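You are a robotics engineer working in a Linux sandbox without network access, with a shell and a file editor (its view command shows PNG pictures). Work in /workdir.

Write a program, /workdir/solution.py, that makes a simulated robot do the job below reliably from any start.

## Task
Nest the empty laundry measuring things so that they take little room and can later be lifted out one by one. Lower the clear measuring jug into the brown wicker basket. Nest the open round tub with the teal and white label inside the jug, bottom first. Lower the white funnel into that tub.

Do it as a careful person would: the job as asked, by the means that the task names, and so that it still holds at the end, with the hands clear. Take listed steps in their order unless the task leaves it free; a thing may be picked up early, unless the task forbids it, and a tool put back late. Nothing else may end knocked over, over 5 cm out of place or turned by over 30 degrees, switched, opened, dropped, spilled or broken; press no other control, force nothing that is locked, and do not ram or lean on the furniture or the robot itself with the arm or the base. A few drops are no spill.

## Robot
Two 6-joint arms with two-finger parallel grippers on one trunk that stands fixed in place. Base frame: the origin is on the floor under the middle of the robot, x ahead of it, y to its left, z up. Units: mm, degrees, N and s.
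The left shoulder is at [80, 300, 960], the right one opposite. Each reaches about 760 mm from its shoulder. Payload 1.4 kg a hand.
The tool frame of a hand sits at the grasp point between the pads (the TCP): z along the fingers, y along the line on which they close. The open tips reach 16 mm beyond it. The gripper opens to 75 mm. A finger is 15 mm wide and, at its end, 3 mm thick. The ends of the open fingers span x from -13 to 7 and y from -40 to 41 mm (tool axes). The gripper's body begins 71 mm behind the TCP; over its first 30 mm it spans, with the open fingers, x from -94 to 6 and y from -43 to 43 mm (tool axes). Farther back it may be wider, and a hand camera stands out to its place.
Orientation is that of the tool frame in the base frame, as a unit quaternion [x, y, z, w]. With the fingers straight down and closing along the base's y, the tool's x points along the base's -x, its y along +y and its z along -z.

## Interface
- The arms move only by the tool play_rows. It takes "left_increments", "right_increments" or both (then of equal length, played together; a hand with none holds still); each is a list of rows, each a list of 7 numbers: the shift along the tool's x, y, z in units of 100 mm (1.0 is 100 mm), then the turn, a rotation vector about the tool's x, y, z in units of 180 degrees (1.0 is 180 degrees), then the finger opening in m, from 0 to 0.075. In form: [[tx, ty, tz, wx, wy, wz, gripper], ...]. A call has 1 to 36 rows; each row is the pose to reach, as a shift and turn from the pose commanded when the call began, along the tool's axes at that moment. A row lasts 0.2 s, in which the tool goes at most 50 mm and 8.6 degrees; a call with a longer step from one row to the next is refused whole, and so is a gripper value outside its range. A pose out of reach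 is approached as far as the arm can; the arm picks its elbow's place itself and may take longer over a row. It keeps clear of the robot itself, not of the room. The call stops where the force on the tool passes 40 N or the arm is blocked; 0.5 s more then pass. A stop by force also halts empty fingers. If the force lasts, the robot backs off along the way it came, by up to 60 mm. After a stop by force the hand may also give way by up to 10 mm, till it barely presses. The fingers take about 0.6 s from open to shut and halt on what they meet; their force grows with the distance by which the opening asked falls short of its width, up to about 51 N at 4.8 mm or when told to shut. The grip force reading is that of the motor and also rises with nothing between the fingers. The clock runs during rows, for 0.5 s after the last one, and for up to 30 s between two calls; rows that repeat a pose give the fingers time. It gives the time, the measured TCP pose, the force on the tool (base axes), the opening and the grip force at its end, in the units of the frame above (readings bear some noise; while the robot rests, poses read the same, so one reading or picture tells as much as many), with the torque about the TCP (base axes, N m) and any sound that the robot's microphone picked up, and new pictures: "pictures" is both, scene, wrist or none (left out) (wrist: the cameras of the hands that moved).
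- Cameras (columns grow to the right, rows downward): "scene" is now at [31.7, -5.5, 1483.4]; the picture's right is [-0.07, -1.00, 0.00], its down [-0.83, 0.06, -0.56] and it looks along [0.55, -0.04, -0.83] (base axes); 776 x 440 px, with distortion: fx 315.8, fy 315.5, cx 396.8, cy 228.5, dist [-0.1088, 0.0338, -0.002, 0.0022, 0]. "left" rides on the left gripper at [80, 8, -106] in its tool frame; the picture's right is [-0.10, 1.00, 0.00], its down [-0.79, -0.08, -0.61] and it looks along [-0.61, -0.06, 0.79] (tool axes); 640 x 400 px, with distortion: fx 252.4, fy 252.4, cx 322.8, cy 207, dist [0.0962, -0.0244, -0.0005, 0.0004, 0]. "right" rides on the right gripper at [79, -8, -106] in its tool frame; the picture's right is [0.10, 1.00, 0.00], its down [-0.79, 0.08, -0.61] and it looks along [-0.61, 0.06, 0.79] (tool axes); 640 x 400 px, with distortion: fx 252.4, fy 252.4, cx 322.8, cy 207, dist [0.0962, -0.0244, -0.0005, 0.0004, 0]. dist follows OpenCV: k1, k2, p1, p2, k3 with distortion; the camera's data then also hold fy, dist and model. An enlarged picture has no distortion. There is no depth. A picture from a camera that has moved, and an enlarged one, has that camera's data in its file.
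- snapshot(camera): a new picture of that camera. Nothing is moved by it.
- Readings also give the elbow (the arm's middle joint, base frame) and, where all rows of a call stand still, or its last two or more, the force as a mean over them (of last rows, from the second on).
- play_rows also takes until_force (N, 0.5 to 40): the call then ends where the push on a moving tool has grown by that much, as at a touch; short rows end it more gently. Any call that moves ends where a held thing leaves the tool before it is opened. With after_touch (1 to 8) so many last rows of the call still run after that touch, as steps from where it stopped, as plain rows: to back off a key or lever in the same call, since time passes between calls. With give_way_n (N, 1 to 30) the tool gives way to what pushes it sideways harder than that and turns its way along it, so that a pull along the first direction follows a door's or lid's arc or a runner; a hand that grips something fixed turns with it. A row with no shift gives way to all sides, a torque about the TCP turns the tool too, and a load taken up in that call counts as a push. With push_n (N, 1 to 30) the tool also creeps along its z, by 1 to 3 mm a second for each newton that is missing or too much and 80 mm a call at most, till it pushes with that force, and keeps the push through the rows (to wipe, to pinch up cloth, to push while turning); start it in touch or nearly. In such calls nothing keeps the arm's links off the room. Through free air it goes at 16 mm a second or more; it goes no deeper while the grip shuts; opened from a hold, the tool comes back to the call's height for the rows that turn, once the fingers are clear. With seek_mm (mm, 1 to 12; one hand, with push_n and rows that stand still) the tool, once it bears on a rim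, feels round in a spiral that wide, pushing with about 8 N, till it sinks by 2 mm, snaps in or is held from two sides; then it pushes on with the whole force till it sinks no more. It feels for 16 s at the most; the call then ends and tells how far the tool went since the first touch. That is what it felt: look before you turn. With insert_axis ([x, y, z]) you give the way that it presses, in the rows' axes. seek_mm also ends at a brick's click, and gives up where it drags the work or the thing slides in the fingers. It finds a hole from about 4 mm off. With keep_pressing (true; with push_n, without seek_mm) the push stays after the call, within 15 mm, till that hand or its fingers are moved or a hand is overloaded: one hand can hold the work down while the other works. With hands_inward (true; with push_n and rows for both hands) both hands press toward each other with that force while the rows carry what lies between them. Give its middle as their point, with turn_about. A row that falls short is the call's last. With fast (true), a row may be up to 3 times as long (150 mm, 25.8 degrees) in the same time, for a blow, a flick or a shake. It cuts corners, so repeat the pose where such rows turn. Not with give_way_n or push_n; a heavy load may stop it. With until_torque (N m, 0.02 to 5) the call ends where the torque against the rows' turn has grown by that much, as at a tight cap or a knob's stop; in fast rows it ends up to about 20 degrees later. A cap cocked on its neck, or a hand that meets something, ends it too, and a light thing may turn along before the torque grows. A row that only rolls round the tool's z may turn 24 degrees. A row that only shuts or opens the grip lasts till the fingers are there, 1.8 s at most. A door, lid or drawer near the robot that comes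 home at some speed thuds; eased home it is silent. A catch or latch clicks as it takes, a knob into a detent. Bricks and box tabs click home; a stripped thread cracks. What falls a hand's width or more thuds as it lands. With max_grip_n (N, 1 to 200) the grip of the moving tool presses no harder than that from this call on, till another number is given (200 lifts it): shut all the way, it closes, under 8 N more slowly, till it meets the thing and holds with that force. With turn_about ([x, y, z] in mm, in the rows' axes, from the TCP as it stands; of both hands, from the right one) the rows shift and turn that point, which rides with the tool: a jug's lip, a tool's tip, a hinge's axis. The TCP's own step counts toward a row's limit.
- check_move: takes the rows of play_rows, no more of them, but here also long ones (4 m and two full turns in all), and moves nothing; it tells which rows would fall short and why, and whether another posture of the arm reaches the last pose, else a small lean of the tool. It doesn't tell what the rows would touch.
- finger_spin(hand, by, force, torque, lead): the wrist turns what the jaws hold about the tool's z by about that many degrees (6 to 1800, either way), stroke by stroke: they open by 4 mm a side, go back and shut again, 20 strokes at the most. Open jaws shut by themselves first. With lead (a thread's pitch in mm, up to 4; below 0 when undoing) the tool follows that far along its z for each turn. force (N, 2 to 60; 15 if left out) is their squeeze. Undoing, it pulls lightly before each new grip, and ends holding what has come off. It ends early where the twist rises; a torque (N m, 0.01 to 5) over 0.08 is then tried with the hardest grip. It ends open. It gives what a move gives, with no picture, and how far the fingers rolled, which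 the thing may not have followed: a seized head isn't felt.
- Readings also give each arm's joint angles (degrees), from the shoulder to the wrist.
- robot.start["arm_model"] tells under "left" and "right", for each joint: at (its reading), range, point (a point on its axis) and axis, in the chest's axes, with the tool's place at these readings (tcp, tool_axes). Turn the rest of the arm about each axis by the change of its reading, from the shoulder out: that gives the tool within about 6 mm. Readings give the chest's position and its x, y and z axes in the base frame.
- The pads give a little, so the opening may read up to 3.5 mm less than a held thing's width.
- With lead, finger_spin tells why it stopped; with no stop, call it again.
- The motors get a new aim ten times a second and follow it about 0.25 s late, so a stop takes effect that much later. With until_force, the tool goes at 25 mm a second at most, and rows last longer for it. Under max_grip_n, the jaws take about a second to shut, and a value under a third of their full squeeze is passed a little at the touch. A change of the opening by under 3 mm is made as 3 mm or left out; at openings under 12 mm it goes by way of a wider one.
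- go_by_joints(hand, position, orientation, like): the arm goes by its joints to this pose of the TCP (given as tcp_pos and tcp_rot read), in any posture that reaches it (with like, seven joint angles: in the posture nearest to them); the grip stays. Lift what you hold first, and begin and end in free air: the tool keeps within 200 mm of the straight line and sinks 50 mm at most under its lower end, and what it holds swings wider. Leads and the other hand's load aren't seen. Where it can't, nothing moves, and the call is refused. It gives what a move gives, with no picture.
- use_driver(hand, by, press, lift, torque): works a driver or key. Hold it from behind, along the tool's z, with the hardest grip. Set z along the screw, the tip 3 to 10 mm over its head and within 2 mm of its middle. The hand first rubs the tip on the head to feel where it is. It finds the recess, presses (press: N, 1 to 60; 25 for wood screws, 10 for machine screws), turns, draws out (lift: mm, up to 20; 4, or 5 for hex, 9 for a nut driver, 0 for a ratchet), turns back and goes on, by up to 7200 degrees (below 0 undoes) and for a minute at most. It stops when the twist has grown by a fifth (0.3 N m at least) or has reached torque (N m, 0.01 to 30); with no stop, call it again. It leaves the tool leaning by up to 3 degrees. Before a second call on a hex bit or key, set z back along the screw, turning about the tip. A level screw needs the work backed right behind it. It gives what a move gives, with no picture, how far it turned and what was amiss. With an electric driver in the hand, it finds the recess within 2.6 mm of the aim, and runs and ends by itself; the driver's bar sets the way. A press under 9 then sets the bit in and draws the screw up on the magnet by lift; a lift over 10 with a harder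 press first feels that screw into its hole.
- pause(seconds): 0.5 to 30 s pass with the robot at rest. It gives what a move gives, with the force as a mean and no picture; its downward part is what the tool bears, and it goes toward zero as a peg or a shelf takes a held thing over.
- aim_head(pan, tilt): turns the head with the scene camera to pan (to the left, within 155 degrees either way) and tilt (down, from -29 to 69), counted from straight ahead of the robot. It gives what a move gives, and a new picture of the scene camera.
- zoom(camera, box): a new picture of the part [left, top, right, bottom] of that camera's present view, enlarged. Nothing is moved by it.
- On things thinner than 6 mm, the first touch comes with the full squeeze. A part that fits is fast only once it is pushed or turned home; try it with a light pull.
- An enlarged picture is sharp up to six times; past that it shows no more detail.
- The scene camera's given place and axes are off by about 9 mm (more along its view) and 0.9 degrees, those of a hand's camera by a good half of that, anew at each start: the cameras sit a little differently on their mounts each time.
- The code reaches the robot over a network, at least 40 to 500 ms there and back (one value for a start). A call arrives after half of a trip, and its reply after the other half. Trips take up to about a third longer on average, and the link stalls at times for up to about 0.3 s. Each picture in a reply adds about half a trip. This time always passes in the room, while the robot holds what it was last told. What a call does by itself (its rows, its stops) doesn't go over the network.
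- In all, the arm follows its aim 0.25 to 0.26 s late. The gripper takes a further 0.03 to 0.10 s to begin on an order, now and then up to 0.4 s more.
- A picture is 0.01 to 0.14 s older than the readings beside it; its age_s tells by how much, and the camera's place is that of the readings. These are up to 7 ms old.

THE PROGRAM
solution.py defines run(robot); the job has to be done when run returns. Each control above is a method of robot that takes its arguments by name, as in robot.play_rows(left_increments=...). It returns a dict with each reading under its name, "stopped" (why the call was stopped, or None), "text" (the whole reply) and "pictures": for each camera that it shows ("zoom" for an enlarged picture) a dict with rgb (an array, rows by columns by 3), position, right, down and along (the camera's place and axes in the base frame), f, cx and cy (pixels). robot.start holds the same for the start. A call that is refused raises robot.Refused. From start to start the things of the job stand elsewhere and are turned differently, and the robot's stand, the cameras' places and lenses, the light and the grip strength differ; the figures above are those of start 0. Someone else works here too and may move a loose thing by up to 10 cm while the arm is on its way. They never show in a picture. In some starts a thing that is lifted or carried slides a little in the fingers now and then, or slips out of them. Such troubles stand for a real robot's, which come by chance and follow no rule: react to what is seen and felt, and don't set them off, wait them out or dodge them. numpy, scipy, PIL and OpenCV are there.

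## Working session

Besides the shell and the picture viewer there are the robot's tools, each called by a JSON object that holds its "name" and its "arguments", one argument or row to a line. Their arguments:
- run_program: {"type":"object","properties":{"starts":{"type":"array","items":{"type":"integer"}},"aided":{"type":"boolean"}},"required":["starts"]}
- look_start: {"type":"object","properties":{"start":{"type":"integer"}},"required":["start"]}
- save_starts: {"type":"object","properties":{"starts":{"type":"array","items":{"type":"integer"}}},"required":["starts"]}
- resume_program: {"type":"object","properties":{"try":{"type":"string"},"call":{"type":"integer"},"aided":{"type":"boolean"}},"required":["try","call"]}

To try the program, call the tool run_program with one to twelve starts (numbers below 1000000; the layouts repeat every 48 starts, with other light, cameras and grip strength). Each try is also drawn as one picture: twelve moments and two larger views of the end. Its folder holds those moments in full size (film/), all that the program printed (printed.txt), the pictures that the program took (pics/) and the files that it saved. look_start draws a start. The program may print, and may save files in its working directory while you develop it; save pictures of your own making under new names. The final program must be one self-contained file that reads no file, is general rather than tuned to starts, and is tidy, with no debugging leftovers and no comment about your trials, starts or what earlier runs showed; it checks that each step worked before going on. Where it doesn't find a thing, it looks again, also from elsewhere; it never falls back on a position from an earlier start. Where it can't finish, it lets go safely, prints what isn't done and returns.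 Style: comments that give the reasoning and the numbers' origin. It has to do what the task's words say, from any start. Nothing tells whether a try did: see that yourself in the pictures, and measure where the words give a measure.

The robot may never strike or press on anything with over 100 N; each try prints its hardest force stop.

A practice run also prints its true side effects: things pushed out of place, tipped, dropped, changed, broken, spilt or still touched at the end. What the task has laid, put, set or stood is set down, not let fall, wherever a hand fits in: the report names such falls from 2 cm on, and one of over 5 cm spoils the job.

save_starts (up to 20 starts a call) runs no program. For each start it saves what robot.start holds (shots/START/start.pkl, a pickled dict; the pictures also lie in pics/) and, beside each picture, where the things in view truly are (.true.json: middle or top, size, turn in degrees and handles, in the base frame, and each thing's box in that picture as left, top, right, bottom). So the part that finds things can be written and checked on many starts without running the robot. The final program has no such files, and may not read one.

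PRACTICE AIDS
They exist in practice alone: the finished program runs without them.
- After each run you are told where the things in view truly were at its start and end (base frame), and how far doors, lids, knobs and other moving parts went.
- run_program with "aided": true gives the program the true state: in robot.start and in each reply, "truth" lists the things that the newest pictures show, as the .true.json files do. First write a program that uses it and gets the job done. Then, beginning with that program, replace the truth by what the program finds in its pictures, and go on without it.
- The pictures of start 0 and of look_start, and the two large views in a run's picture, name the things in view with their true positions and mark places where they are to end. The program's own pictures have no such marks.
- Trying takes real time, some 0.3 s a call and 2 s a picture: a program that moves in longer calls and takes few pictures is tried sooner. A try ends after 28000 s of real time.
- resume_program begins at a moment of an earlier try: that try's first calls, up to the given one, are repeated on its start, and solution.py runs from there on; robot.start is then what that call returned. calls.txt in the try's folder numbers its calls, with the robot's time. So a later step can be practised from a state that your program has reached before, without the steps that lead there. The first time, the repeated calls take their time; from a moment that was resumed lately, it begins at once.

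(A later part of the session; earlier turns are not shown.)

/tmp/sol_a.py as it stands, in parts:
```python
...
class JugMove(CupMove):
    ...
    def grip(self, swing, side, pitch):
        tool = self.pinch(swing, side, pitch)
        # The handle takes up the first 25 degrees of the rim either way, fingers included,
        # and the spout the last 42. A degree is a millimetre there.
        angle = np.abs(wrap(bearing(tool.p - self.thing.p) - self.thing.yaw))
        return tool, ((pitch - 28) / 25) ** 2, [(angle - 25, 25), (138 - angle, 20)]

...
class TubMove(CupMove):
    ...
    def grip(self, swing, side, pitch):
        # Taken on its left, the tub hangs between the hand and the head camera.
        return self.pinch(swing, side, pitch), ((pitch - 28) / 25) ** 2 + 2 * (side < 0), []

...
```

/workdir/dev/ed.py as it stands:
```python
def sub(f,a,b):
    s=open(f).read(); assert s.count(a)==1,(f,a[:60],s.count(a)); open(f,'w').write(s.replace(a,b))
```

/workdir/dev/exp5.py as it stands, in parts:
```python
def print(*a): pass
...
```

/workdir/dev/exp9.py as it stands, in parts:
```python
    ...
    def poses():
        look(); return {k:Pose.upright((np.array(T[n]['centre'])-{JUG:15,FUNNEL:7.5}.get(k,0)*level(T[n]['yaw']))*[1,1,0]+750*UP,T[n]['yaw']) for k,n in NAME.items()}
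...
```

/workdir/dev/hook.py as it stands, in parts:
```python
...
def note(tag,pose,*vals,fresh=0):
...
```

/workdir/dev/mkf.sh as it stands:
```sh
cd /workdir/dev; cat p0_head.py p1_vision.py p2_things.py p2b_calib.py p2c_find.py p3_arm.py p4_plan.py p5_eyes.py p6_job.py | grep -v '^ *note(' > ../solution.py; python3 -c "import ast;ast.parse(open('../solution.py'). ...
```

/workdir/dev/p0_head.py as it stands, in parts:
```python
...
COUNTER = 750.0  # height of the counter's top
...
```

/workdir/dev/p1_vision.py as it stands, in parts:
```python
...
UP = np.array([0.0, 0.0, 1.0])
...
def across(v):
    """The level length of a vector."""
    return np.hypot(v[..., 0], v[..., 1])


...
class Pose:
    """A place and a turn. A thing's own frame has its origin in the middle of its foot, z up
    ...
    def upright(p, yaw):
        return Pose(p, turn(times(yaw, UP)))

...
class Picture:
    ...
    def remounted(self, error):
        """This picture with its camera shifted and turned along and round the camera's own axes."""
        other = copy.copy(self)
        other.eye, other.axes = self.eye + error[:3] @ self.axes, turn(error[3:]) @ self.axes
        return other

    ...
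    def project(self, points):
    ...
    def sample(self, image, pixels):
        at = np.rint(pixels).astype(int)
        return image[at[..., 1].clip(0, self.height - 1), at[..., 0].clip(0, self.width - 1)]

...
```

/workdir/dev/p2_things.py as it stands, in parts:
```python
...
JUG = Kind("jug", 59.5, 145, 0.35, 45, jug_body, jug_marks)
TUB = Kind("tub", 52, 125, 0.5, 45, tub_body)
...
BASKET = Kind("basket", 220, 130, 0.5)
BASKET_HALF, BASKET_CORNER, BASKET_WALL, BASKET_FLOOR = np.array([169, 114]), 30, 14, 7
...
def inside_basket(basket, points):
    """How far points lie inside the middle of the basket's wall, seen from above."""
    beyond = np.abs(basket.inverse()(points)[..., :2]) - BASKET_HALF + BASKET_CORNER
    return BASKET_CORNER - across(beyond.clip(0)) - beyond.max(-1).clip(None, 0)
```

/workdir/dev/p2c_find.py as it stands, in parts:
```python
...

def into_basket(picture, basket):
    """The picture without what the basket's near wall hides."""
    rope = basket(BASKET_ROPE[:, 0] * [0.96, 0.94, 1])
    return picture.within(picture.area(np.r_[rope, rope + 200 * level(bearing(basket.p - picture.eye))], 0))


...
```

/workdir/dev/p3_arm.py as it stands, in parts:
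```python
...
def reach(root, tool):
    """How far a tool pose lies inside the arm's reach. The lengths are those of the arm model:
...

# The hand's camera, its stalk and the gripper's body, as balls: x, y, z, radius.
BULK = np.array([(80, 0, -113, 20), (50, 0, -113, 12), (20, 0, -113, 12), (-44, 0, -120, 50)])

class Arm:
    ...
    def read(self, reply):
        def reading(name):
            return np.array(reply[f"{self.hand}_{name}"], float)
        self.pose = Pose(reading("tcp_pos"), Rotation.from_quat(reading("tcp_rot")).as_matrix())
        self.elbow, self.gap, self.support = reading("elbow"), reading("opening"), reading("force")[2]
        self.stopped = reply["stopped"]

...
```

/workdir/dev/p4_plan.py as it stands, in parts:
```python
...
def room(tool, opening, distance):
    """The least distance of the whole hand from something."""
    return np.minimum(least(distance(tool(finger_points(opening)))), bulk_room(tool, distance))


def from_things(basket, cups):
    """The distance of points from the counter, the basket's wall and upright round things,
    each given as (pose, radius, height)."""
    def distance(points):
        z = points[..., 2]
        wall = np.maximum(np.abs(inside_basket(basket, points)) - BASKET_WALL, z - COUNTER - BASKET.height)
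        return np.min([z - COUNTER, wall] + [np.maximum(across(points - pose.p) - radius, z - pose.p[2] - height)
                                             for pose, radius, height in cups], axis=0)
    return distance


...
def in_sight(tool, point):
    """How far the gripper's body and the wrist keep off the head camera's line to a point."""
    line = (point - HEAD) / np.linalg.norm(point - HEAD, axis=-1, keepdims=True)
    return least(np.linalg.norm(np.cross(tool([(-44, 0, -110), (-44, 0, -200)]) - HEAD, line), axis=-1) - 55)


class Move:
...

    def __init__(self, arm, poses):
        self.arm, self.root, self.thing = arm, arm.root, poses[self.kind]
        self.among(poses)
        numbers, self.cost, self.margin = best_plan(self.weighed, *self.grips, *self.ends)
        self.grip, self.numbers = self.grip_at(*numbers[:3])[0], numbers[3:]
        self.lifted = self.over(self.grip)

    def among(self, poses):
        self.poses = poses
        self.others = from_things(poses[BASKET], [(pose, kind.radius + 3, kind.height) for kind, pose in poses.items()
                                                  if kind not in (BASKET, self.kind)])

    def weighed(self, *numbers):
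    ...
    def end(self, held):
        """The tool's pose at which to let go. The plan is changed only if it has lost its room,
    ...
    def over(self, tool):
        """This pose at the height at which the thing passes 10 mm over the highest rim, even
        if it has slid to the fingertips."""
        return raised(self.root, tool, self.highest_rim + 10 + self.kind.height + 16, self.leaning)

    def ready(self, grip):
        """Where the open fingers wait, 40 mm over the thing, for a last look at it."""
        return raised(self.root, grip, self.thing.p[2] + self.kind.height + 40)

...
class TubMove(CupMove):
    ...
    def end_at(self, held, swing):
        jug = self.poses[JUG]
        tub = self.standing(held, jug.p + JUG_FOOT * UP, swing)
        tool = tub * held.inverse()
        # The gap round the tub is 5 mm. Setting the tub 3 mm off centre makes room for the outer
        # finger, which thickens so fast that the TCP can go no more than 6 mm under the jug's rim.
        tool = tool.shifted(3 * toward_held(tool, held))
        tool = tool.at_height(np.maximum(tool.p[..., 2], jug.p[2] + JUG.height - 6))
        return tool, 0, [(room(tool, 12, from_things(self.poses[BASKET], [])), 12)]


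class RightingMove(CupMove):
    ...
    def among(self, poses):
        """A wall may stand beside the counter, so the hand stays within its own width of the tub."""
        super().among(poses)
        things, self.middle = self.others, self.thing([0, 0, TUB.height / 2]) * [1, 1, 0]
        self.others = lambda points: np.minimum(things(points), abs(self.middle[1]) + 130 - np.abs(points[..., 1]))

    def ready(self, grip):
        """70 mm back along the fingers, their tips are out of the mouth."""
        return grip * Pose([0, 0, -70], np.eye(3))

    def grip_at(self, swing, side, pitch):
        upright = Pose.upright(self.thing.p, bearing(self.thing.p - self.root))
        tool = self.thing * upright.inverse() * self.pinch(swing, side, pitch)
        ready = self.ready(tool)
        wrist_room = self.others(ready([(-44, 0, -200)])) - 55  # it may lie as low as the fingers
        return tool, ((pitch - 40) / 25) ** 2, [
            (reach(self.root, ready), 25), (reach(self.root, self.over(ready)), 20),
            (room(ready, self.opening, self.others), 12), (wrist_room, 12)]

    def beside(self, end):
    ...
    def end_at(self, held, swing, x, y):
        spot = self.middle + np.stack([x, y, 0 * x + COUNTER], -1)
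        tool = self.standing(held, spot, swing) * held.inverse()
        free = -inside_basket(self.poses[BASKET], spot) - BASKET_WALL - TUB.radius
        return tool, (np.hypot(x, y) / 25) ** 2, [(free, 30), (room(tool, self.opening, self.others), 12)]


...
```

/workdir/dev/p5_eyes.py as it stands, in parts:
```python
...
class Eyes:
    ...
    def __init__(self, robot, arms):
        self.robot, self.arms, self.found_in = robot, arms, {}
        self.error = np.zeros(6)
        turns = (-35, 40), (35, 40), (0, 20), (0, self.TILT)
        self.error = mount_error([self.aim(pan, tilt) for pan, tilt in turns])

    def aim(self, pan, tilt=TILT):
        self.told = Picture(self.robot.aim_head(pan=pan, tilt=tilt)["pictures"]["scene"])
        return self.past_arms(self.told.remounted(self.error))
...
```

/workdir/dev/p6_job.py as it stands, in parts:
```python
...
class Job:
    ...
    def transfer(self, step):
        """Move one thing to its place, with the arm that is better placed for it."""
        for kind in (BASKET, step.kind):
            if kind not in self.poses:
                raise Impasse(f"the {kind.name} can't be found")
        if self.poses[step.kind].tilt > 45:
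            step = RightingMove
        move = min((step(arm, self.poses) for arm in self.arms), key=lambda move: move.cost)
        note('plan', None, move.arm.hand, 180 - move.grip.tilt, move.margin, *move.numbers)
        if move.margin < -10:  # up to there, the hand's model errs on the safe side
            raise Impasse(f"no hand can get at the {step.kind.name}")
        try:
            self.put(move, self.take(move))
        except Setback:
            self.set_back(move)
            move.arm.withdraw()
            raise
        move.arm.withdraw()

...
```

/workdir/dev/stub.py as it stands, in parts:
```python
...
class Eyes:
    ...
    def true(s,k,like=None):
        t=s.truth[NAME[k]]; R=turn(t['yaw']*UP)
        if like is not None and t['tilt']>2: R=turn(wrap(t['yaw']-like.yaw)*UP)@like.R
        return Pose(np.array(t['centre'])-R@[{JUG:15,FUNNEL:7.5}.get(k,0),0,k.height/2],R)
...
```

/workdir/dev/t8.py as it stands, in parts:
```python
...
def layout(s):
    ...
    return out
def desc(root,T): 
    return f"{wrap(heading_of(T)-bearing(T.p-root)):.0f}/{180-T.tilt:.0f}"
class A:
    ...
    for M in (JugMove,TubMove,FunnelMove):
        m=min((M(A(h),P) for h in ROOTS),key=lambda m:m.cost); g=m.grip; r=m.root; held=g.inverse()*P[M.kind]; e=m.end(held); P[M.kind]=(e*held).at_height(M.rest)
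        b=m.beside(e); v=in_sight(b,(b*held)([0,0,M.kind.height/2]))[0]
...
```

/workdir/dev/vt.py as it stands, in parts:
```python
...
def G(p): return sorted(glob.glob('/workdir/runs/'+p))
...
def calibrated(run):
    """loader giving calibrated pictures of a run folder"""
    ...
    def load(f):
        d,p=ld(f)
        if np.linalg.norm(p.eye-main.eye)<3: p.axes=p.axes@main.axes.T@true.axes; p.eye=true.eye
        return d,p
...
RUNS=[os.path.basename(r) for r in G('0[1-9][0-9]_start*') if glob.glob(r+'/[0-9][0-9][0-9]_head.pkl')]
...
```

View /tmp/p.png

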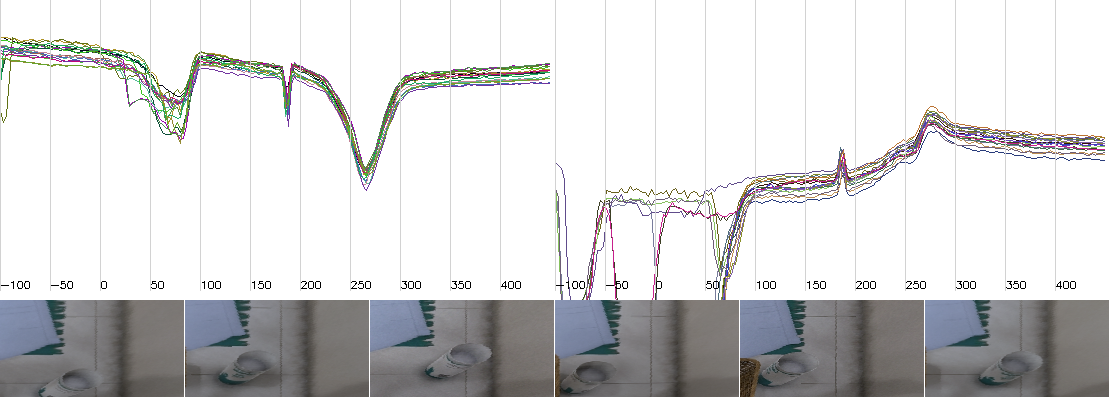

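```bash
cd /workdir/dev; python3 t8.py > /tmp/t8_before.txt; python3 - <<'E'
from ed import sub
sub('p2c_find.py','''def into_basket(picture, basket):''','''def wall_in(picture):
    """The y of the room's wall at the counter's left end. Its foot shows as a dark, brownish band."""
    xs, ys = np.meshgrid(np.arange(550, 1100, 6.0), np.arange(450, 950, 3.0))
    pixels = picture.project(np.stack([xs, ys, 0 * xs + COUNTER], -1))
    band = np.median(picture.sample(picture.brown - picture.layers[0], pixels), axis=1)
    return ys[np.convolve(band - band.mean(), np.ones(9), "same").argmax(), 0]  # tile joints are narrower


def into_basket(picture, basket):''')
sub('p3_arm.py','''# The hand's camera, its stalk and the gripper's body, as balls: x, y, z, radius.
BULK = np.array([(80, 0, -113, 20), (50, 0, -113, 12), (20, 0, -113, 12), (-44, 0, -120, 50)])''','''# The hand's camera, its stalk, the gripper's body and the wrist, as balls: x, y, z, radius.
BULK = np.array([(80, 0, -113, 20), (50, 0, -113, 12), (20, 0, -113, 12), (-44, 0, -120, 50), (-44, 0, -200, 50)])''')
sub('p4_plan.py','''def from_things(basket, cups):
    """The distance of points from the counter, the basket's wall and upright round things,
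    each given as (pose, radius, height)."""
    def distance(points):
        z = points[..., 2]
        wall = np.maximum(np.abs(inside_basket(basket, points)) - BASKET_WALL, z - COUNTER - BASKET.height)
        return np.min([z - COUNTER, wall] + [np.maximum(across(points - pose.p) - radius, z - pose.p[2] - height)
                                             for pose, radius, height in cups], axis=0)
''','''def from_things(wall, basket, cups):
    """The distance of points from the counter, the room's wall, the basket and upright round
    things, each given as (pose, radius, height). The wall is taken as 30 mm nearer than it is,
    since it would meet the corners of the gripper's body, which stand out of its ball."""
    def distance(points):
        y, z = points[..., 1], points[..., 2]
        wicker = np.maximum(np.abs(inside_basket(basket, points)) - BASKET_WALL, z - COUNTER - BASKET.height)
        sides = [np.maximum(across(points - pose.p) - radius, z - pose.p[2] - height) for pose, radius, height in cups]
        return np.min([z - COUNTER, wall - 30 - y, wicker] + sides, axis=0)
''')
sub('p4_plan.py','''    def __init__(self, arm, poses):
        self.arm, self.root, self.thing = arm, arm.root, poses[self.kind]
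''','''    def __init__(self, arm, poses, wall):
        self.arm, self.root, self.thing, self.wall = arm, arm.root, poses[self.kind], wall
''')
sub('p4_plan.py','''        self.others = from_things(poses[BASKET], [(pose, kind.radius + 3, kind.height) for kind, pose in poses.items()
                                                  if kind not in (BASKET, self.kind)])
''','''        cups = [(pose, kind.radius + 3, kind.height) for kind, pose in poses.items() if kind not in (BASKET, self.kind)]
        self.others = from_things(self.wall, poses[BASKET], cups)
''')
sub('p4_plan.py','from_things(self.poses[BASKET], [])','from_things(self.wall, self.poses[BASKET], [])')
s=open('p4_plan.py').read(); a=s.index('    def among(self, poses):\n        """A wall may'); b=s.index('    def ready(self, grip):\n        """70 mm'); open('p4_plan.py','w').write(s[:a]+s[b:])
sub('p4_plan.py','''        wrist_room = self.others(ready([(-44, 0, -200)])) - 55  # it may lie as low as the fingers
''','')
sub('p4_plan.py','''            (reach(self.root, ready), 25), (reach(self.root, self.over(ready)), 20),
            (room(ready, self.opening, self.others), 12), (wrist_room, 12)]
''','''            (reach(self.root, ready), 25), (reach(self.root, self.over(ready)), 20),
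            (room(ready, self.opening, self.others), 12)]
''')
sub('p4_plan.py','''spot = self.middle + np.stack''','''spot = self.thing([0, 0, TUB.height / 2]) * [1, 1, 0] + np.stack''')
sub('p4_plan.py','''        free = -inside_basket(self.poses[BASKET], spot) - BASKET_WALL - TUB.radius
''','''        free = self.others(spot + TUB.height * UP) - TUB.radius
''')
sub('p4_plan.py','tool([(-44, 0, -110), (-44, 0, -200)])','tool([(-44, 0, -110), (-44, 0, -200)])')
sub('p5_eyes.py','''for pan, tilt in turns])
''','''for pan, tilt in turns])
        self.wall = wall_in(self.told.remounted(self.error))
        note('wall', None, self.wall)
''')
sub('p6_job.py','step(arm, self.poses) for','step(arm, self.poses, self.eyes.wall) for')
sub('t8.py','M(A(h),P)','M(A(h),P,wall(s))')
sub('t8.py','def desc(','''def wall(s):
    for f in glob.glob(f'../shots/{s}/**/*.true.json',recursive=True):
        j=json.load(open(f)); j=j['things'] if isinstance(j,dict) and 'things' in j else j
        for t in j:
            if t['name'].startswith('top left built'): return t['centre'][1]+265
    return layout(s)[BASKET].p[1]+550
def desc(''')
E
python3 t8.py > /tmp/t8_after.txt; diff <(sed 's/ *[0-9.]*s$//' /tmp/t8_before.txt) <(sed 's/ *[0-9.]*s$//' /tmp/t8_after.txt) | cut -c1-200 | head -12; cat > t33.py <<'E'
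from t8 import *
E=[]
for r in [r for r in RUNS if r>'020']:
    L=calibrated(r); d,p=L(G(r+'/[0-9][0-9][0-9]_head.pkl')[-1]); t=d['truth'].get('top left built-in cupboard drawer')
    E.append(wall_in(p)-(t['centre'][1] if t else np.nan))
print(len(E),np.nanmin(E),np.nanmax(E),np.isnan(E).sum())
for s in (0,5,12,18,27):
  o=''
  for gap in (150,125,100,80,55):
    P=layout(s); P[JUG]=Pose.upright(P[BASKET].p+[0,-40,7],0); P[TUB]=Pose.upright([P[TUB].p[0],wall(s)-gap,750],0); m=TubMove(A('left'),P,wall(s))
    o+=f" | {gap}: {'out' if m.grip.p[1]>P[TUB].p[1] else 'in'} {desc(m.root,m.grip)} e{m.numbers[0]:.0f} m{m.margin:.0f}"
  print(s,o)
E
python3 t33.py
```

```text
66 266.0 271.0 41
0  | 150: out -6/37 e9 m20 | 125: out 26/38 e1 m12 | 100: out 52/39 e1 m12 | 80: out 56/48 e-8 m12 | 55: in 6/44 e-50 m29
5  | 150: out -6/44 e13 m20 | 125: out 16/45 e10 m12 | 100: out 44/45 e6 m12 | 80: out 56/48 e18 m11 | 55: in 5/48 e-50 m20
12  | 150: out -6/46 e13 m18 | 125: out 10/46 e10 m12 | 100: out 40/47 e8 m12 | 80: out 55/56 e-0 m11 | 55: in 1/50 e-50 m20
18  | 150: out -5/52 e22 m4 | 125: out -5/52 e22 m3 | 100: out 32/52 e22 m4 | 80: in -17/52 e-23 m3 | 55: in -18/53 e-23 m1
27  | 150: out -6/28 e0 m21 | 125: out 14/33 e0 m12 | 100: in -2/32 e24 m20 | 80: in -8/34 e28 m20 | 55: in -10/37 e34 m20
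```

```bash
cd /workdir/dev; ls; cat mk.sh; cat mkf.sh; wc -l p*.py ../solution.py
```

```text
an.py
bak1
bak2
base.py
ed.py
exp1.py
exp2.py
exp3.py
exp4.py
exp5.py
exp6.py
exp7.py
exp8.py
exp9.py
final_039.py
final_042.py
good_016.py
good_034.py
good_035.py
good_036.py
good_041.py
hook.py
kin.py
lg.py
mk.sh
mkf.sh
mkx.sh
mont.py
old_p1.py
old_p4.py
old_p5.py
old_p6.py
ov.py
p0_head.py
p1_vision.py
p2_things.py
p2b_calib.py
p2c_find.py
p3_arm.py
p4_plan.py
p5_eyes.py
p6_job.py
reach.py
scenes.pkl
stub.py
t1.py
t10.py
t11.py
t12.py
t13.py
t14.py
t15.py
t16.py
t17.py
t18.py
t19.py
t2.py
t20.py
t21.py
t22.py
t23.py
t24.py
t25.py
t26.py
t27.py
t28.py
t29.py
t3.py
t30.py
t31.py
t32.py
t33.py
t4.py
t5.py
t6.py
t7.py
t8.py
t9.py
tip.py
vt.py
cd /workdir/dev; cat p0_head.py p1_vision.py p2_things.py p2b_calib.py p2c_find.py p3_arm.py p4_plan.py p5_eyes.py p6_job.py hook.py > ../solution.py; python3 -c "import ast;ast.parse(open('../solution.py').read())"
cd /workdir/dev; cat p0_head.py p1_vision.py p2_things.py p2b_calib.py p2c_find.py p3_arm.py p4_plan.py p5_eyes.py p6_job.py | grep -v '^ *note(' > ../solution.py; python3 -c "import ast;ast.parse(open('../solution.py').read())"; python3 -m pyflakes ../solution.py 2>/dev/null
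    17 p0_head.py
   262 p1_vision.py
    93 p2_things.py
    44 p2b_calib.py
   174 p2c_find.py
   134 p3_arm.py
   271 p4_plan.py
   172 p5_eyes.py
   178 p6_job.py
  1261 ../solution.py
  2606 total
```

```bash
cd /workdir/dev; cat p0_head.py p1_vision.py p2_things.py p2b_calib.py
```

```text
"""Nest the measuring jug in the wicker basket, the tub in the jug and the funnel in the tub.

The head camera is first calibrated against the counter's own pattern. The things are then
found by laying their outlines on the edges in its pictures. Each thing is moved by a plan
that is checked for reach and room beforehand, is looked at again before the fingers go down
on it and before it is lowered, and is lowered by feel. Units are mm, degrees and N.
"""
import copy

import cv2
import numpy as np
from scipy.optimize import least_squares
from scipy.spatial.transform import Rotation

COUNTER = 750.0  # height of the counter's top
HEAD = np.array([32.0, 0.0, 1483.0])  # about where the head camera is


# ---------------------------------------------------------------- geometry
# These helpers also take whole arrays of angles and poses, so that thousands of plans can
# be weighed at once.

UP = np.array([0.0, 0.0, 1.0])


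def level(degrees):
    """The level unit vector at this bearing."""
    a = np.radians(degrees)
    return np.stack([np.cos(a), np.sin(a), np.zeros_like(a)], -1)


def bearing(v):
    return np.degrees(np.arctan2(v[..., 1], v[..., 0]))


def across(v):
    """The level length of a vector."""
    return np.hypot(v[..., 0], v[..., 1])


def times(amount, vector):
    return np.asarray(amount, float)[..., None] * vector


def wrap(degrees):
    return (degrees + 180) % 360 - 180


def turn(vector):
    """The rotation matrix of a rotation vector in degrees."""
    v = np.asarray(vector, float)
    return Rotation.from_rotvec(v.reshape(-1, 3), degrees=True).as_matrix().reshape(v.shape + (3,))


def turn_vector(matrix):
    return Rotation.from_matrix(matrix).as_rotvec(degrees=True)


def rotated(matrix, points):
    return np.einsum("...ij,...j->...i", matrix, points)


class Pose:
    """A place and a turn. A thing's own frame has its origin in the middle of its foot, z up
    its axis and x toward its handle or tab (the basket's along its length)."""

    def __init__(self, p, R):
        self.p, self.R = np.array(p, float), np.array(R, float)

    @staticmethod
    def upright(p, yaw):
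        return Pose(p, turn(times(yaw, UP)))

    def __call__(self, points):
        return rotated(self.R, points) + self.p

    def __mul__(self, other):
        return Pose(self(other.p), self.R @ other.R)

    def inverse(self):
        back = self.R.swapaxes(-1, -2)
        return Pose(-rotated(back, self.p), back)

    def shifted(self, shift):
        return Pose(self.p + shift, self.R)

    def at_height(self, z):
        return self.shifted(times(z - self.p[..., 2], UP))

    def turned(self, vector, about):
        R = turn(vector)
        return Pose(about + rotated(R, self.p - about), R @ self.R)

    @property
    def tilt(self):
        return np.degrees(np.arccos(np.clip(self.R[..., 2, 2], -1, 1)))

    @property
    def yaw(self):
        return bearing(self.R[..., 0])


# ---------------------------------------------------------------- pictures

class Picture:
    """A camera's picture, with the camera's geometry and the picture's edges."""

    def __init__(self, data, white=None):
        self.eye = np.array(data["position"], float)
        self.axes = np.array([data["right"], data["down"], data["along"]], float)
        self.focal = np.array([data["f"], data.get("fy", data["f"])])
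        self.centre = np.array([data["cx"], data["cy"]])
        self.dist = data.get("dist", np.zeros(5))
        # The room is mostly pale tiles and walls, so the median of a wide picture tells the
        # camera's colour cast and brightness. A close-up is given that of its wide picture.
        self.white = np.median(data["rgb"], axis=(0, 1)) + 1 if white is None else white
        self.rgb = (data["rgb"] * (110 / self.white)).astype(np.float32)
        self.height, self.width = self.rgb.shape[:2]
        # Logarithms make contrast independent of the light; the two colour differences
        # ignore shadows and carry the jug's faint green.
        r, g, b = np.log(self.rgb + 8).transpose(2, 0, 1)
        self.layers = [(r + g + b) / 3, r - g, g - b]
        self.brown = r - b  # about 0.5 for wicker, and under 0.15 for tiles, cloth and plastic
        self.faint, self.fields = 0.001, {}
        self.clear = np.zeros((self.height, self.width), np.uint8)  # where nothing is known to be in the way
        self.clear[2:-2, 2:-2] = 1

    def remounted(self, error):
        """This picture with its camera shifted and turned along and round the camera's own axes."""
        other = copy.copy(self)
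        other.eye, other.axes = self.eye + error[:3] @ self.axes, turn(error[3:]) @ self.axes
        return other

    def showing(self, layers, faint):
        """This picture with other layers to take its edges from, in which steps of less than
        faint count as grain."""
        other = copy.copy(self)
        other.layers, other.faint, other.fields = layers, faint, {}
        return other

    def project(self, points):
        v = (points - self.eye) @ self.axes.T
        depth = np.maximum(v[..., 2], 1.0)
        x, y = v[..., 0] / depth, v[..., 1] / depth
        k1, k2, p1, p2 = self.dist[:4]
        rr = np.minimum(x * x + y * y, 3.0)  # the lens model folds back far outside the picture
        gain = 1 + k1 * rr + k2 * rr * rr
        bent = [x * gain + 2 * p1 * x * y + p2 * (rr + 2 * x * x),
                y * gain + 2 * p2 * x * y + p1 * (rr + 2 * y * y)]
        return np.stack(bent, -1) * self.focal + self.centre

    def scale(self, point):
        """Pixels to a millimetre at this point."""
        return self.focal[0] / max((point - self.eye) @ self.axes[2], 1.0)

    def holds(self, pixels):
        return self.sample(self.clear, pixels) > 0

    def area(self, points, margin):
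        """The convex area that these points cover in the picture, widened by margin in mm."""
        ring = margin * level(np.arange(0, 360, 30.0)) @ self.axes
        corners = self.project((points[:, None] + ring).reshape(-1, 3)).clip(-5000, 5000)
        return cv2.fillConvexPoly(np.zeros_like(self.clear), cv2.convexHull(corners.astype(np.int32)), 1)

    def within(self, area):
        """This picture with only that area counted as in sight."""
        other = copy.copy(self)
        other.clear = self.clear & area
        return other

    def behind(self, points, margin):
        """This picture with something convex in the way."""
        return self.within(1 - self.area(points, margin))

    def sample(self, image, pixels):
        at = np.rint(pixels).astype(int)
        return image[at[..., 1].clip(0, self.height - 1), at[..., 0].clip(0, self.width - 1)]

    def edges(self, blur):
        """Each pixel's edge normal as a complex number of twice its angle, so that steps and
        lines of either sign count alike. Its size nears 1 once the contrast is well over
        the grain: the faint jug then weighs as much as a tile joint."""
        blur = 2 ** (np.round(2 * np.log2(max(blur, 1.0))) / 2)
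        if blur not in self.fields:
            doubled, energy = 0, 0
            for layer in self.layers:
                soft = cv2.GaussianBlur(layer, (0, 0), blur)
                slope = cv2.Sobel(soft, -1, 1, 0) + 1j * cv2.Sobel(soft, -1, 0, 1)
                slope /= np.percentile(np.abs(slope[::3, ::3]), 20) + 0.4 * self.faint / blur
                doubled, energy = doubled + slope ** 2, energy + np.abs(slope) ** 2
            # A second blur fills the middle of a thin line, where the slope is nil.
            real, imaginary, energy = (cv2.GaussianBlur(part, (0, 0), 0.8 * blur)
                                       for part in (doubled.real, doubled.imag, energy))
            self.fields[blur] = (real + 1j * imaginary) / (energy + 60), np.sqrt(energy)
        return self.fields[blur]


# ---------------------------------------------------------------- outlines
# An outline is an array of short strokes [stroke, end, xyz] in the thing's own frame, as
# seen from an eye given in that frame.

def strokes(path, spacing=4.0):
    path = np.asarray(path, float)
    run = np.r_[0, np.cumsum(np.linalg.norm(np.diff(path, axis=0), axis=1))]
    at = np.linspace(0, run[-1], max(2, int(run[-1] / spacing) + 1))
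    points = np.stack([np.interp(at, run, path[:, k]) for k in range(3)], -1)
    return np.stack([points[:-1], points[1:]], 1)


def arc(radius, z, start=0.0, end=360.0, spacing=4.0):
    return strokes(radius * level(np.linspace(start, end, 90)) + z * UP, spacing)


def facing(eye, low, high):
    """The bearings between which a cone through two (radius, z) circles faces the eye."""
    slope = (high[0] - low[0]) / (high[1] - low[1])
    cosine = (low[0] + slope * (eye[2] - low[1])) / max(np.hypot(*eye[:2]), 1e-6)
    half = np.degrees(np.arccos(np.clip(cosine, -1, 1)))
    return bearing(eye) - half, bearing(eye) + half


def flanks(eye, low, high, spacing=4.0):
    """The two straight sides of such a cone's silhouette."""
    return np.concatenate([strokes([r * level(a) + z * UP for r, z in (low, high)], spacing)
                           for a in facing(eye, low, high)])


def alignment(picture, outline, pose, blur, shifts=0):
    """How well an edge runs along each stroke, and whether the stroke is in sight. The
    picture is blurred by so many mm, which is about how far an edge may lie off."""
    field = picture.edges(blur * picture.scale(pose.p))[0]
    ends = picture.project(pose(outline(pose.inverse()(picture.eye))) + shifts)
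    middle, way = ends.mean(-2), (ends[..., 1, :] - ends[..., 0, :]) @ [1, 1j]
    return -(picture.sample(field, middle) * np.conj(way / (np.abs(way) + 1e-9)) ** 2).real, picture.holds(middle)


def sweep(picture, outline, pose, shifts, blur):
    """The match of an outline at many shifts that are too small to change its look: 0 by
    chance, 1 at best. An outline that is mostly hidden can't match well."""
    along, shown = alignment(picture, outline, pose, blur, shifts[:, None, None])
    return (along * shown).sum(-1) / np.maximum(shown.sum(-1), 0.6 * shown.shape[-1])


def fit(picture, outline, prior, about, spread, start=None, reach=4.0):
    """Pull an outline onto the picture's edges. spread is how far the prior may be off:
    x, y, z in mm, then turns round these axes through the point `about`, in degrees.
    Returns the pose and its match."""
    spread = np.maximum(np.array(spread, float), 1e-3)
    start = start or prior
    pivot = prior.inverse()(about)
    x = np.r_[start(pivot) - about, Rotation.from_matrix(start.R @ prior.R.T).as_rotvec(degrees=True)]

    def posed(x):
        return prior.turned(x[3:], about).shifted(x[:3])

    scale = picture.scale(about)
    taps = np.linspace(-2.5, 2.5, 21)
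    for width in np.geomspace(reach * scale, max(0.6 * scale, 1.0), 12):
        field, strength = picture.edges(min(width / 2.5, 0.8 * scale))
        own = outline(posed(x).inverse()(picture.eye))
        ends = picture.project(posed(x)(own))
        middle, way = ends.mean(1), (ends[:, 1] - ends[:, 0]) @ [1, 1j]
        way /= np.abs(way) + 1e-9
        normal = np.stack([-way.imag, way.real], -1)
        # Each stroke looks to both sides for edges that run its way, and is drawn to their
        # mean; one that finds none, being hidden or faint, pulls only weakly.
        beside = middle[:, None] + (taps * width)[:, None] * normal[:, None]
        along = -(picture.sample(field, beside) * np.conj(way[:, None]) ** 2).real
        crest = picture.sample(strength, beside)
        vote = along.clip(0) ** 4 * crest / (crest.max(1, keepdims=True) + 1e-9) * np.exp(-taps ** 2 / 2)
        total = vote.sum(1)
        offset = vote @ (taps * width) / (total + 1e-9)
        weight = total / (total + 1.0) * picture.holds(middle) / width ** 2
        slopes = np.stack([((picture.project(posed(x + step)(own.mean(1))) - picture.project(posed(x)(own.mean(1))))
                            * normal).sum(-1) * 10 for step in 0.1 * np.eye(6)], -1)
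        weight *= 0.5  # neighbouring strokes err together
        x = x + np.linalg.solve((slopes.T * weight) @ slopes + np.diag(spread ** -2),
                                (slopes.T * weight) @ offset * 1.3 - x / spread ** 2)
    return posed(x), sweep(picture, outline, posed(x), np.zeros((1, 3)), 0.7)[0]


# ---------------------------------------------------------------- the things
# Their shapes were measured in enlarged pictures. A circle is given as (radius, height).

def cone(eye, low, high, spacing=4.0):
    """The silhouette of an opaque cone's sides and of its low end."""
    ends = (0, 360) if eye[2] < low[1] else facing(eye, low, high)
    return np.concatenate([flanks(eye, low, high, spacing), arc(*low, *ends, spacing)])


def jug_body(eye):
    return np.concatenate([cone(eye, (49.5, 4), (59, 144)), arc(59, 144, -150, 150)])


def jug_marks(eye):
    """The edges of the strap handle and the spout's lip; the jug is clear, so all of it shows."""
    a = np.linspace(-45, 45, 30)
    lip = times(59 + 13 * np.exp(-(a / 20) ** 2), level(180 + a)) + 144 * UP
    strap = ((60, 131), (86, 131), (94, 127), (99, 118), (99, 48))
    return np.concatenate([strokes(lip, 3)] + [strokes([(r, y, z) for r, z in strap], 3) for y in (-10, 10)])


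def tub_body(eye):
    low, high = (46.5, 3), (51.5, 124)
    near = facing(eye, low, high)
    stripe = arc(51, 109, *near)  # the lower edge of the teal line
    return np.concatenate([cone(eye, low, high), stripe, arc(*high, *((0, 360) if eye[2] > 124 else near))])


def funnel_body(eye):
    mouth, lip, neck, tip = (37.5, 0), (37.5, 6), (8, 51), (6, 85)
    (left, right), (far_left, far_right) = facing(eye, mouth, lip), facing(eye, lip, neck)
    parts = [arc(*mouth, left, right, 3), arc(*lip, far_left, left, 3), arc(*lip, right, far_right, 3),
             flanks(eye, neck, tip, 2)]
    if far_right - far_left < 359:  # from steeply above, the cone has no flanks
        parts.append(flanks(eye, lip, neck, 3))
    if eye[2] > 85:
        parts.append(arc(4.5, 85, spacing=2))
    return np.concatenate(parts)


def funnel_spout(eye):
    return np.concatenate([flanks(eye, (7.2, 66), (6, 85), 2), arc(4.5, 85, spacing=1.5)])


def funnel_marks(eye):
    """The tab's edge, as far as the cone leaves it in sight."""
    half = np.array([(37, 11, 2), (47, 11, 2), (51, 9, 2), (52.5, 5, 2)])
    edge = strokes(np.r_[half * [1, -1, 1], half[::-1]], 2)
    way = eye - edge[:, 0]
    sight = edge[:, :1] + times(np.arange(4, 70, 4.0), (way / np.linalg.norm(way, axis=1, keepdims=True))[:, None])
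    hidden = across(sight) < np.interp(sight[..., 2], [0, 6.5, 51, 85], [37, 37, 8, 6], left=0, right=0)
    return edge[~hidden.any(1)]


class Kind:
    """A round thing. Its body looks the same however it is turned; its marks show the turn.
    `sure` is the least match that counts as finding it, and is low for what shows faintly.
    `slide` is how far it can slide in the fingers and still be held."""

    def __init__(self, name, radius, height, sure, slide=0, body=None, marks=None):
        self.name, self.radius, self.height, self.sure = name, radius, height, sure
        self.slide, self.body, self.marks = slide, body, marks

    def outline(self, eye):
        return np.concatenate([self.body(eye), self.marks(eye)]) if self.marks else self.body(eye)

    def hull(self):
        return np.concatenate([arc(self.radius, z, spacing=20)[:, 0] for z in (0, self.height)])


JUG = Kind("jug", 59.5, 145, 0.35, 45, jug_body, jug_marks)
TUB = Kind("tub", 52, 125, 0.5, 45, tub_body)
FUNNEL = Kind("funnel", 45, 85, 0.55, 9, funnel_body, funnel_marks)
JUG_FOOT = 4  # the thickness of its floor
# The tub on its side, with its middle over the origin and its mouth toward x: the axis is the
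# foot's radius high at the foot, and rises with the wall's taper.
ON_ITS_SIDE = Pose([-62, 0, 46.5], turn([0, 87.7, 0]))

# The basket is 360 x 250 mm at its rope rim and tapers to 310 x 200 mm inside. Its wall is
# taken as 14 mm to either side of a rounded rectangle.
BASKET = Kind("basket", 220, 130, 0.5)
BASKET_HALF, BASKET_CORNER, BASKET_WALL, BASKET_FLOOR = np.array([169, 114]), 30, 14, 7
BASKET_ROPE = strokes([np.sign(level(a // 90 * 90 + 45)) * [140, 85, 0] + 33 * level(a) + 121 * UP
                       for a in np.arange(0, 361, 10.0) + 5], 10)
BASKET_HULL = np.r_[BASKET_ROPE[:, 0], BASKET_ROPE[:, 0] * [0.9, 0.88, 0]]


def inside_basket(basket, points):
    """How far points lie inside the middle of the basket's wall, seen from above."""
    beyond = np.abs(basket.inverse()(points)[..., :2]) - BASKET_HALF + BASKET_CORNER
    return BASKET_CORNER - across(beyond.clip(0)) - beyond.max(-1).clip(None, 0)


# ---------------------------------------------------------------- the head camera's mount

def mount_error(pictures):
    """How the head camera truly sits on its mount, from pictures at several turns of the head.
    Laid flat on the counter, all of them must show its pattern in the same places."""
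    pixel = 3.0
    corner = np.array([450.0, -800.0, COUNTER + 2])  # the 2 mm allow for the cloths on it

    def on_counter(cells):
        return corner + pixel * np.concatenate([cells, 0 * cells[..., :1]], -1)

    def flat(picture):
        at = picture.project(on_counter(np.stack(np.meshgrid(np.arange(350), np.arange(434)), -1))).astype(np.float32)
        grey = cv2.remap(picture.layers[0], at[..., 0], at[..., 1], cv2.INTER_CUBIC)
        detail = cv2.GaussianBlur(grey, (0, 0), 1) - cv2.GaussianBlur(grey, (0, 0), 8)
        return np.clip(128 + 300 * detail, 0, 255).astype(np.uint8), picture.holds(at).astype(np.uint8)

    *others, main = pictures
    view, shown = flat(main)
    marks = cv2.goodFeaturesToTrack(view, 400, 0.03, 9, mask=shown, blockSize=7)
    pairs = []
    for picture in others:
        other = flat(picture)[0]
        there, found, _ = cv2.calcOpticalFlowPyrLK(view, other, marks, None, maxLevel=2)
        back = cv2.calcOpticalFlowPyrLK(other, view, there, None, maxLevel=2)[0]
        shown = picture.holds(picture.project(on_counter(there)))
        sure = (found & shown & (np.linalg.norm(back - marks, axis=2) < 0.3))[:, 0] > 0
        pairs.append((on_counter(marks[sure, 0]), picture, on_counter(there[sure, 0])))

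    def corrected(points, picture, error):
        true = picture.remounted(error)
        rays = (points - picture.eye) @ picture.axes.T @ true.axes
        return (true.eye + rays * (corner[2] - true.eye[2]) / rays[:, 2:])[:, :2]

    def misfit(error):
        # The last terms hold the error near its stated size, about 9 mm and 0.9 degrees.
        return np.concatenate([(corrected(here, main, error) - corrected(there, picture, error)).ravel()
                               for here, picture, there in pairs] + [error / [10, 10, 15, 1.2, 1.2, 1.2]])

    # Marks on things that stand above the counter don't fit, and are given little weight.
    rough = least_squares(misfit, np.zeros(6), loss="soft_l1", f_scale=0.5).x
    return least_squares(misfit, rough, loss="cauchy", f_scale=0.7).x
```

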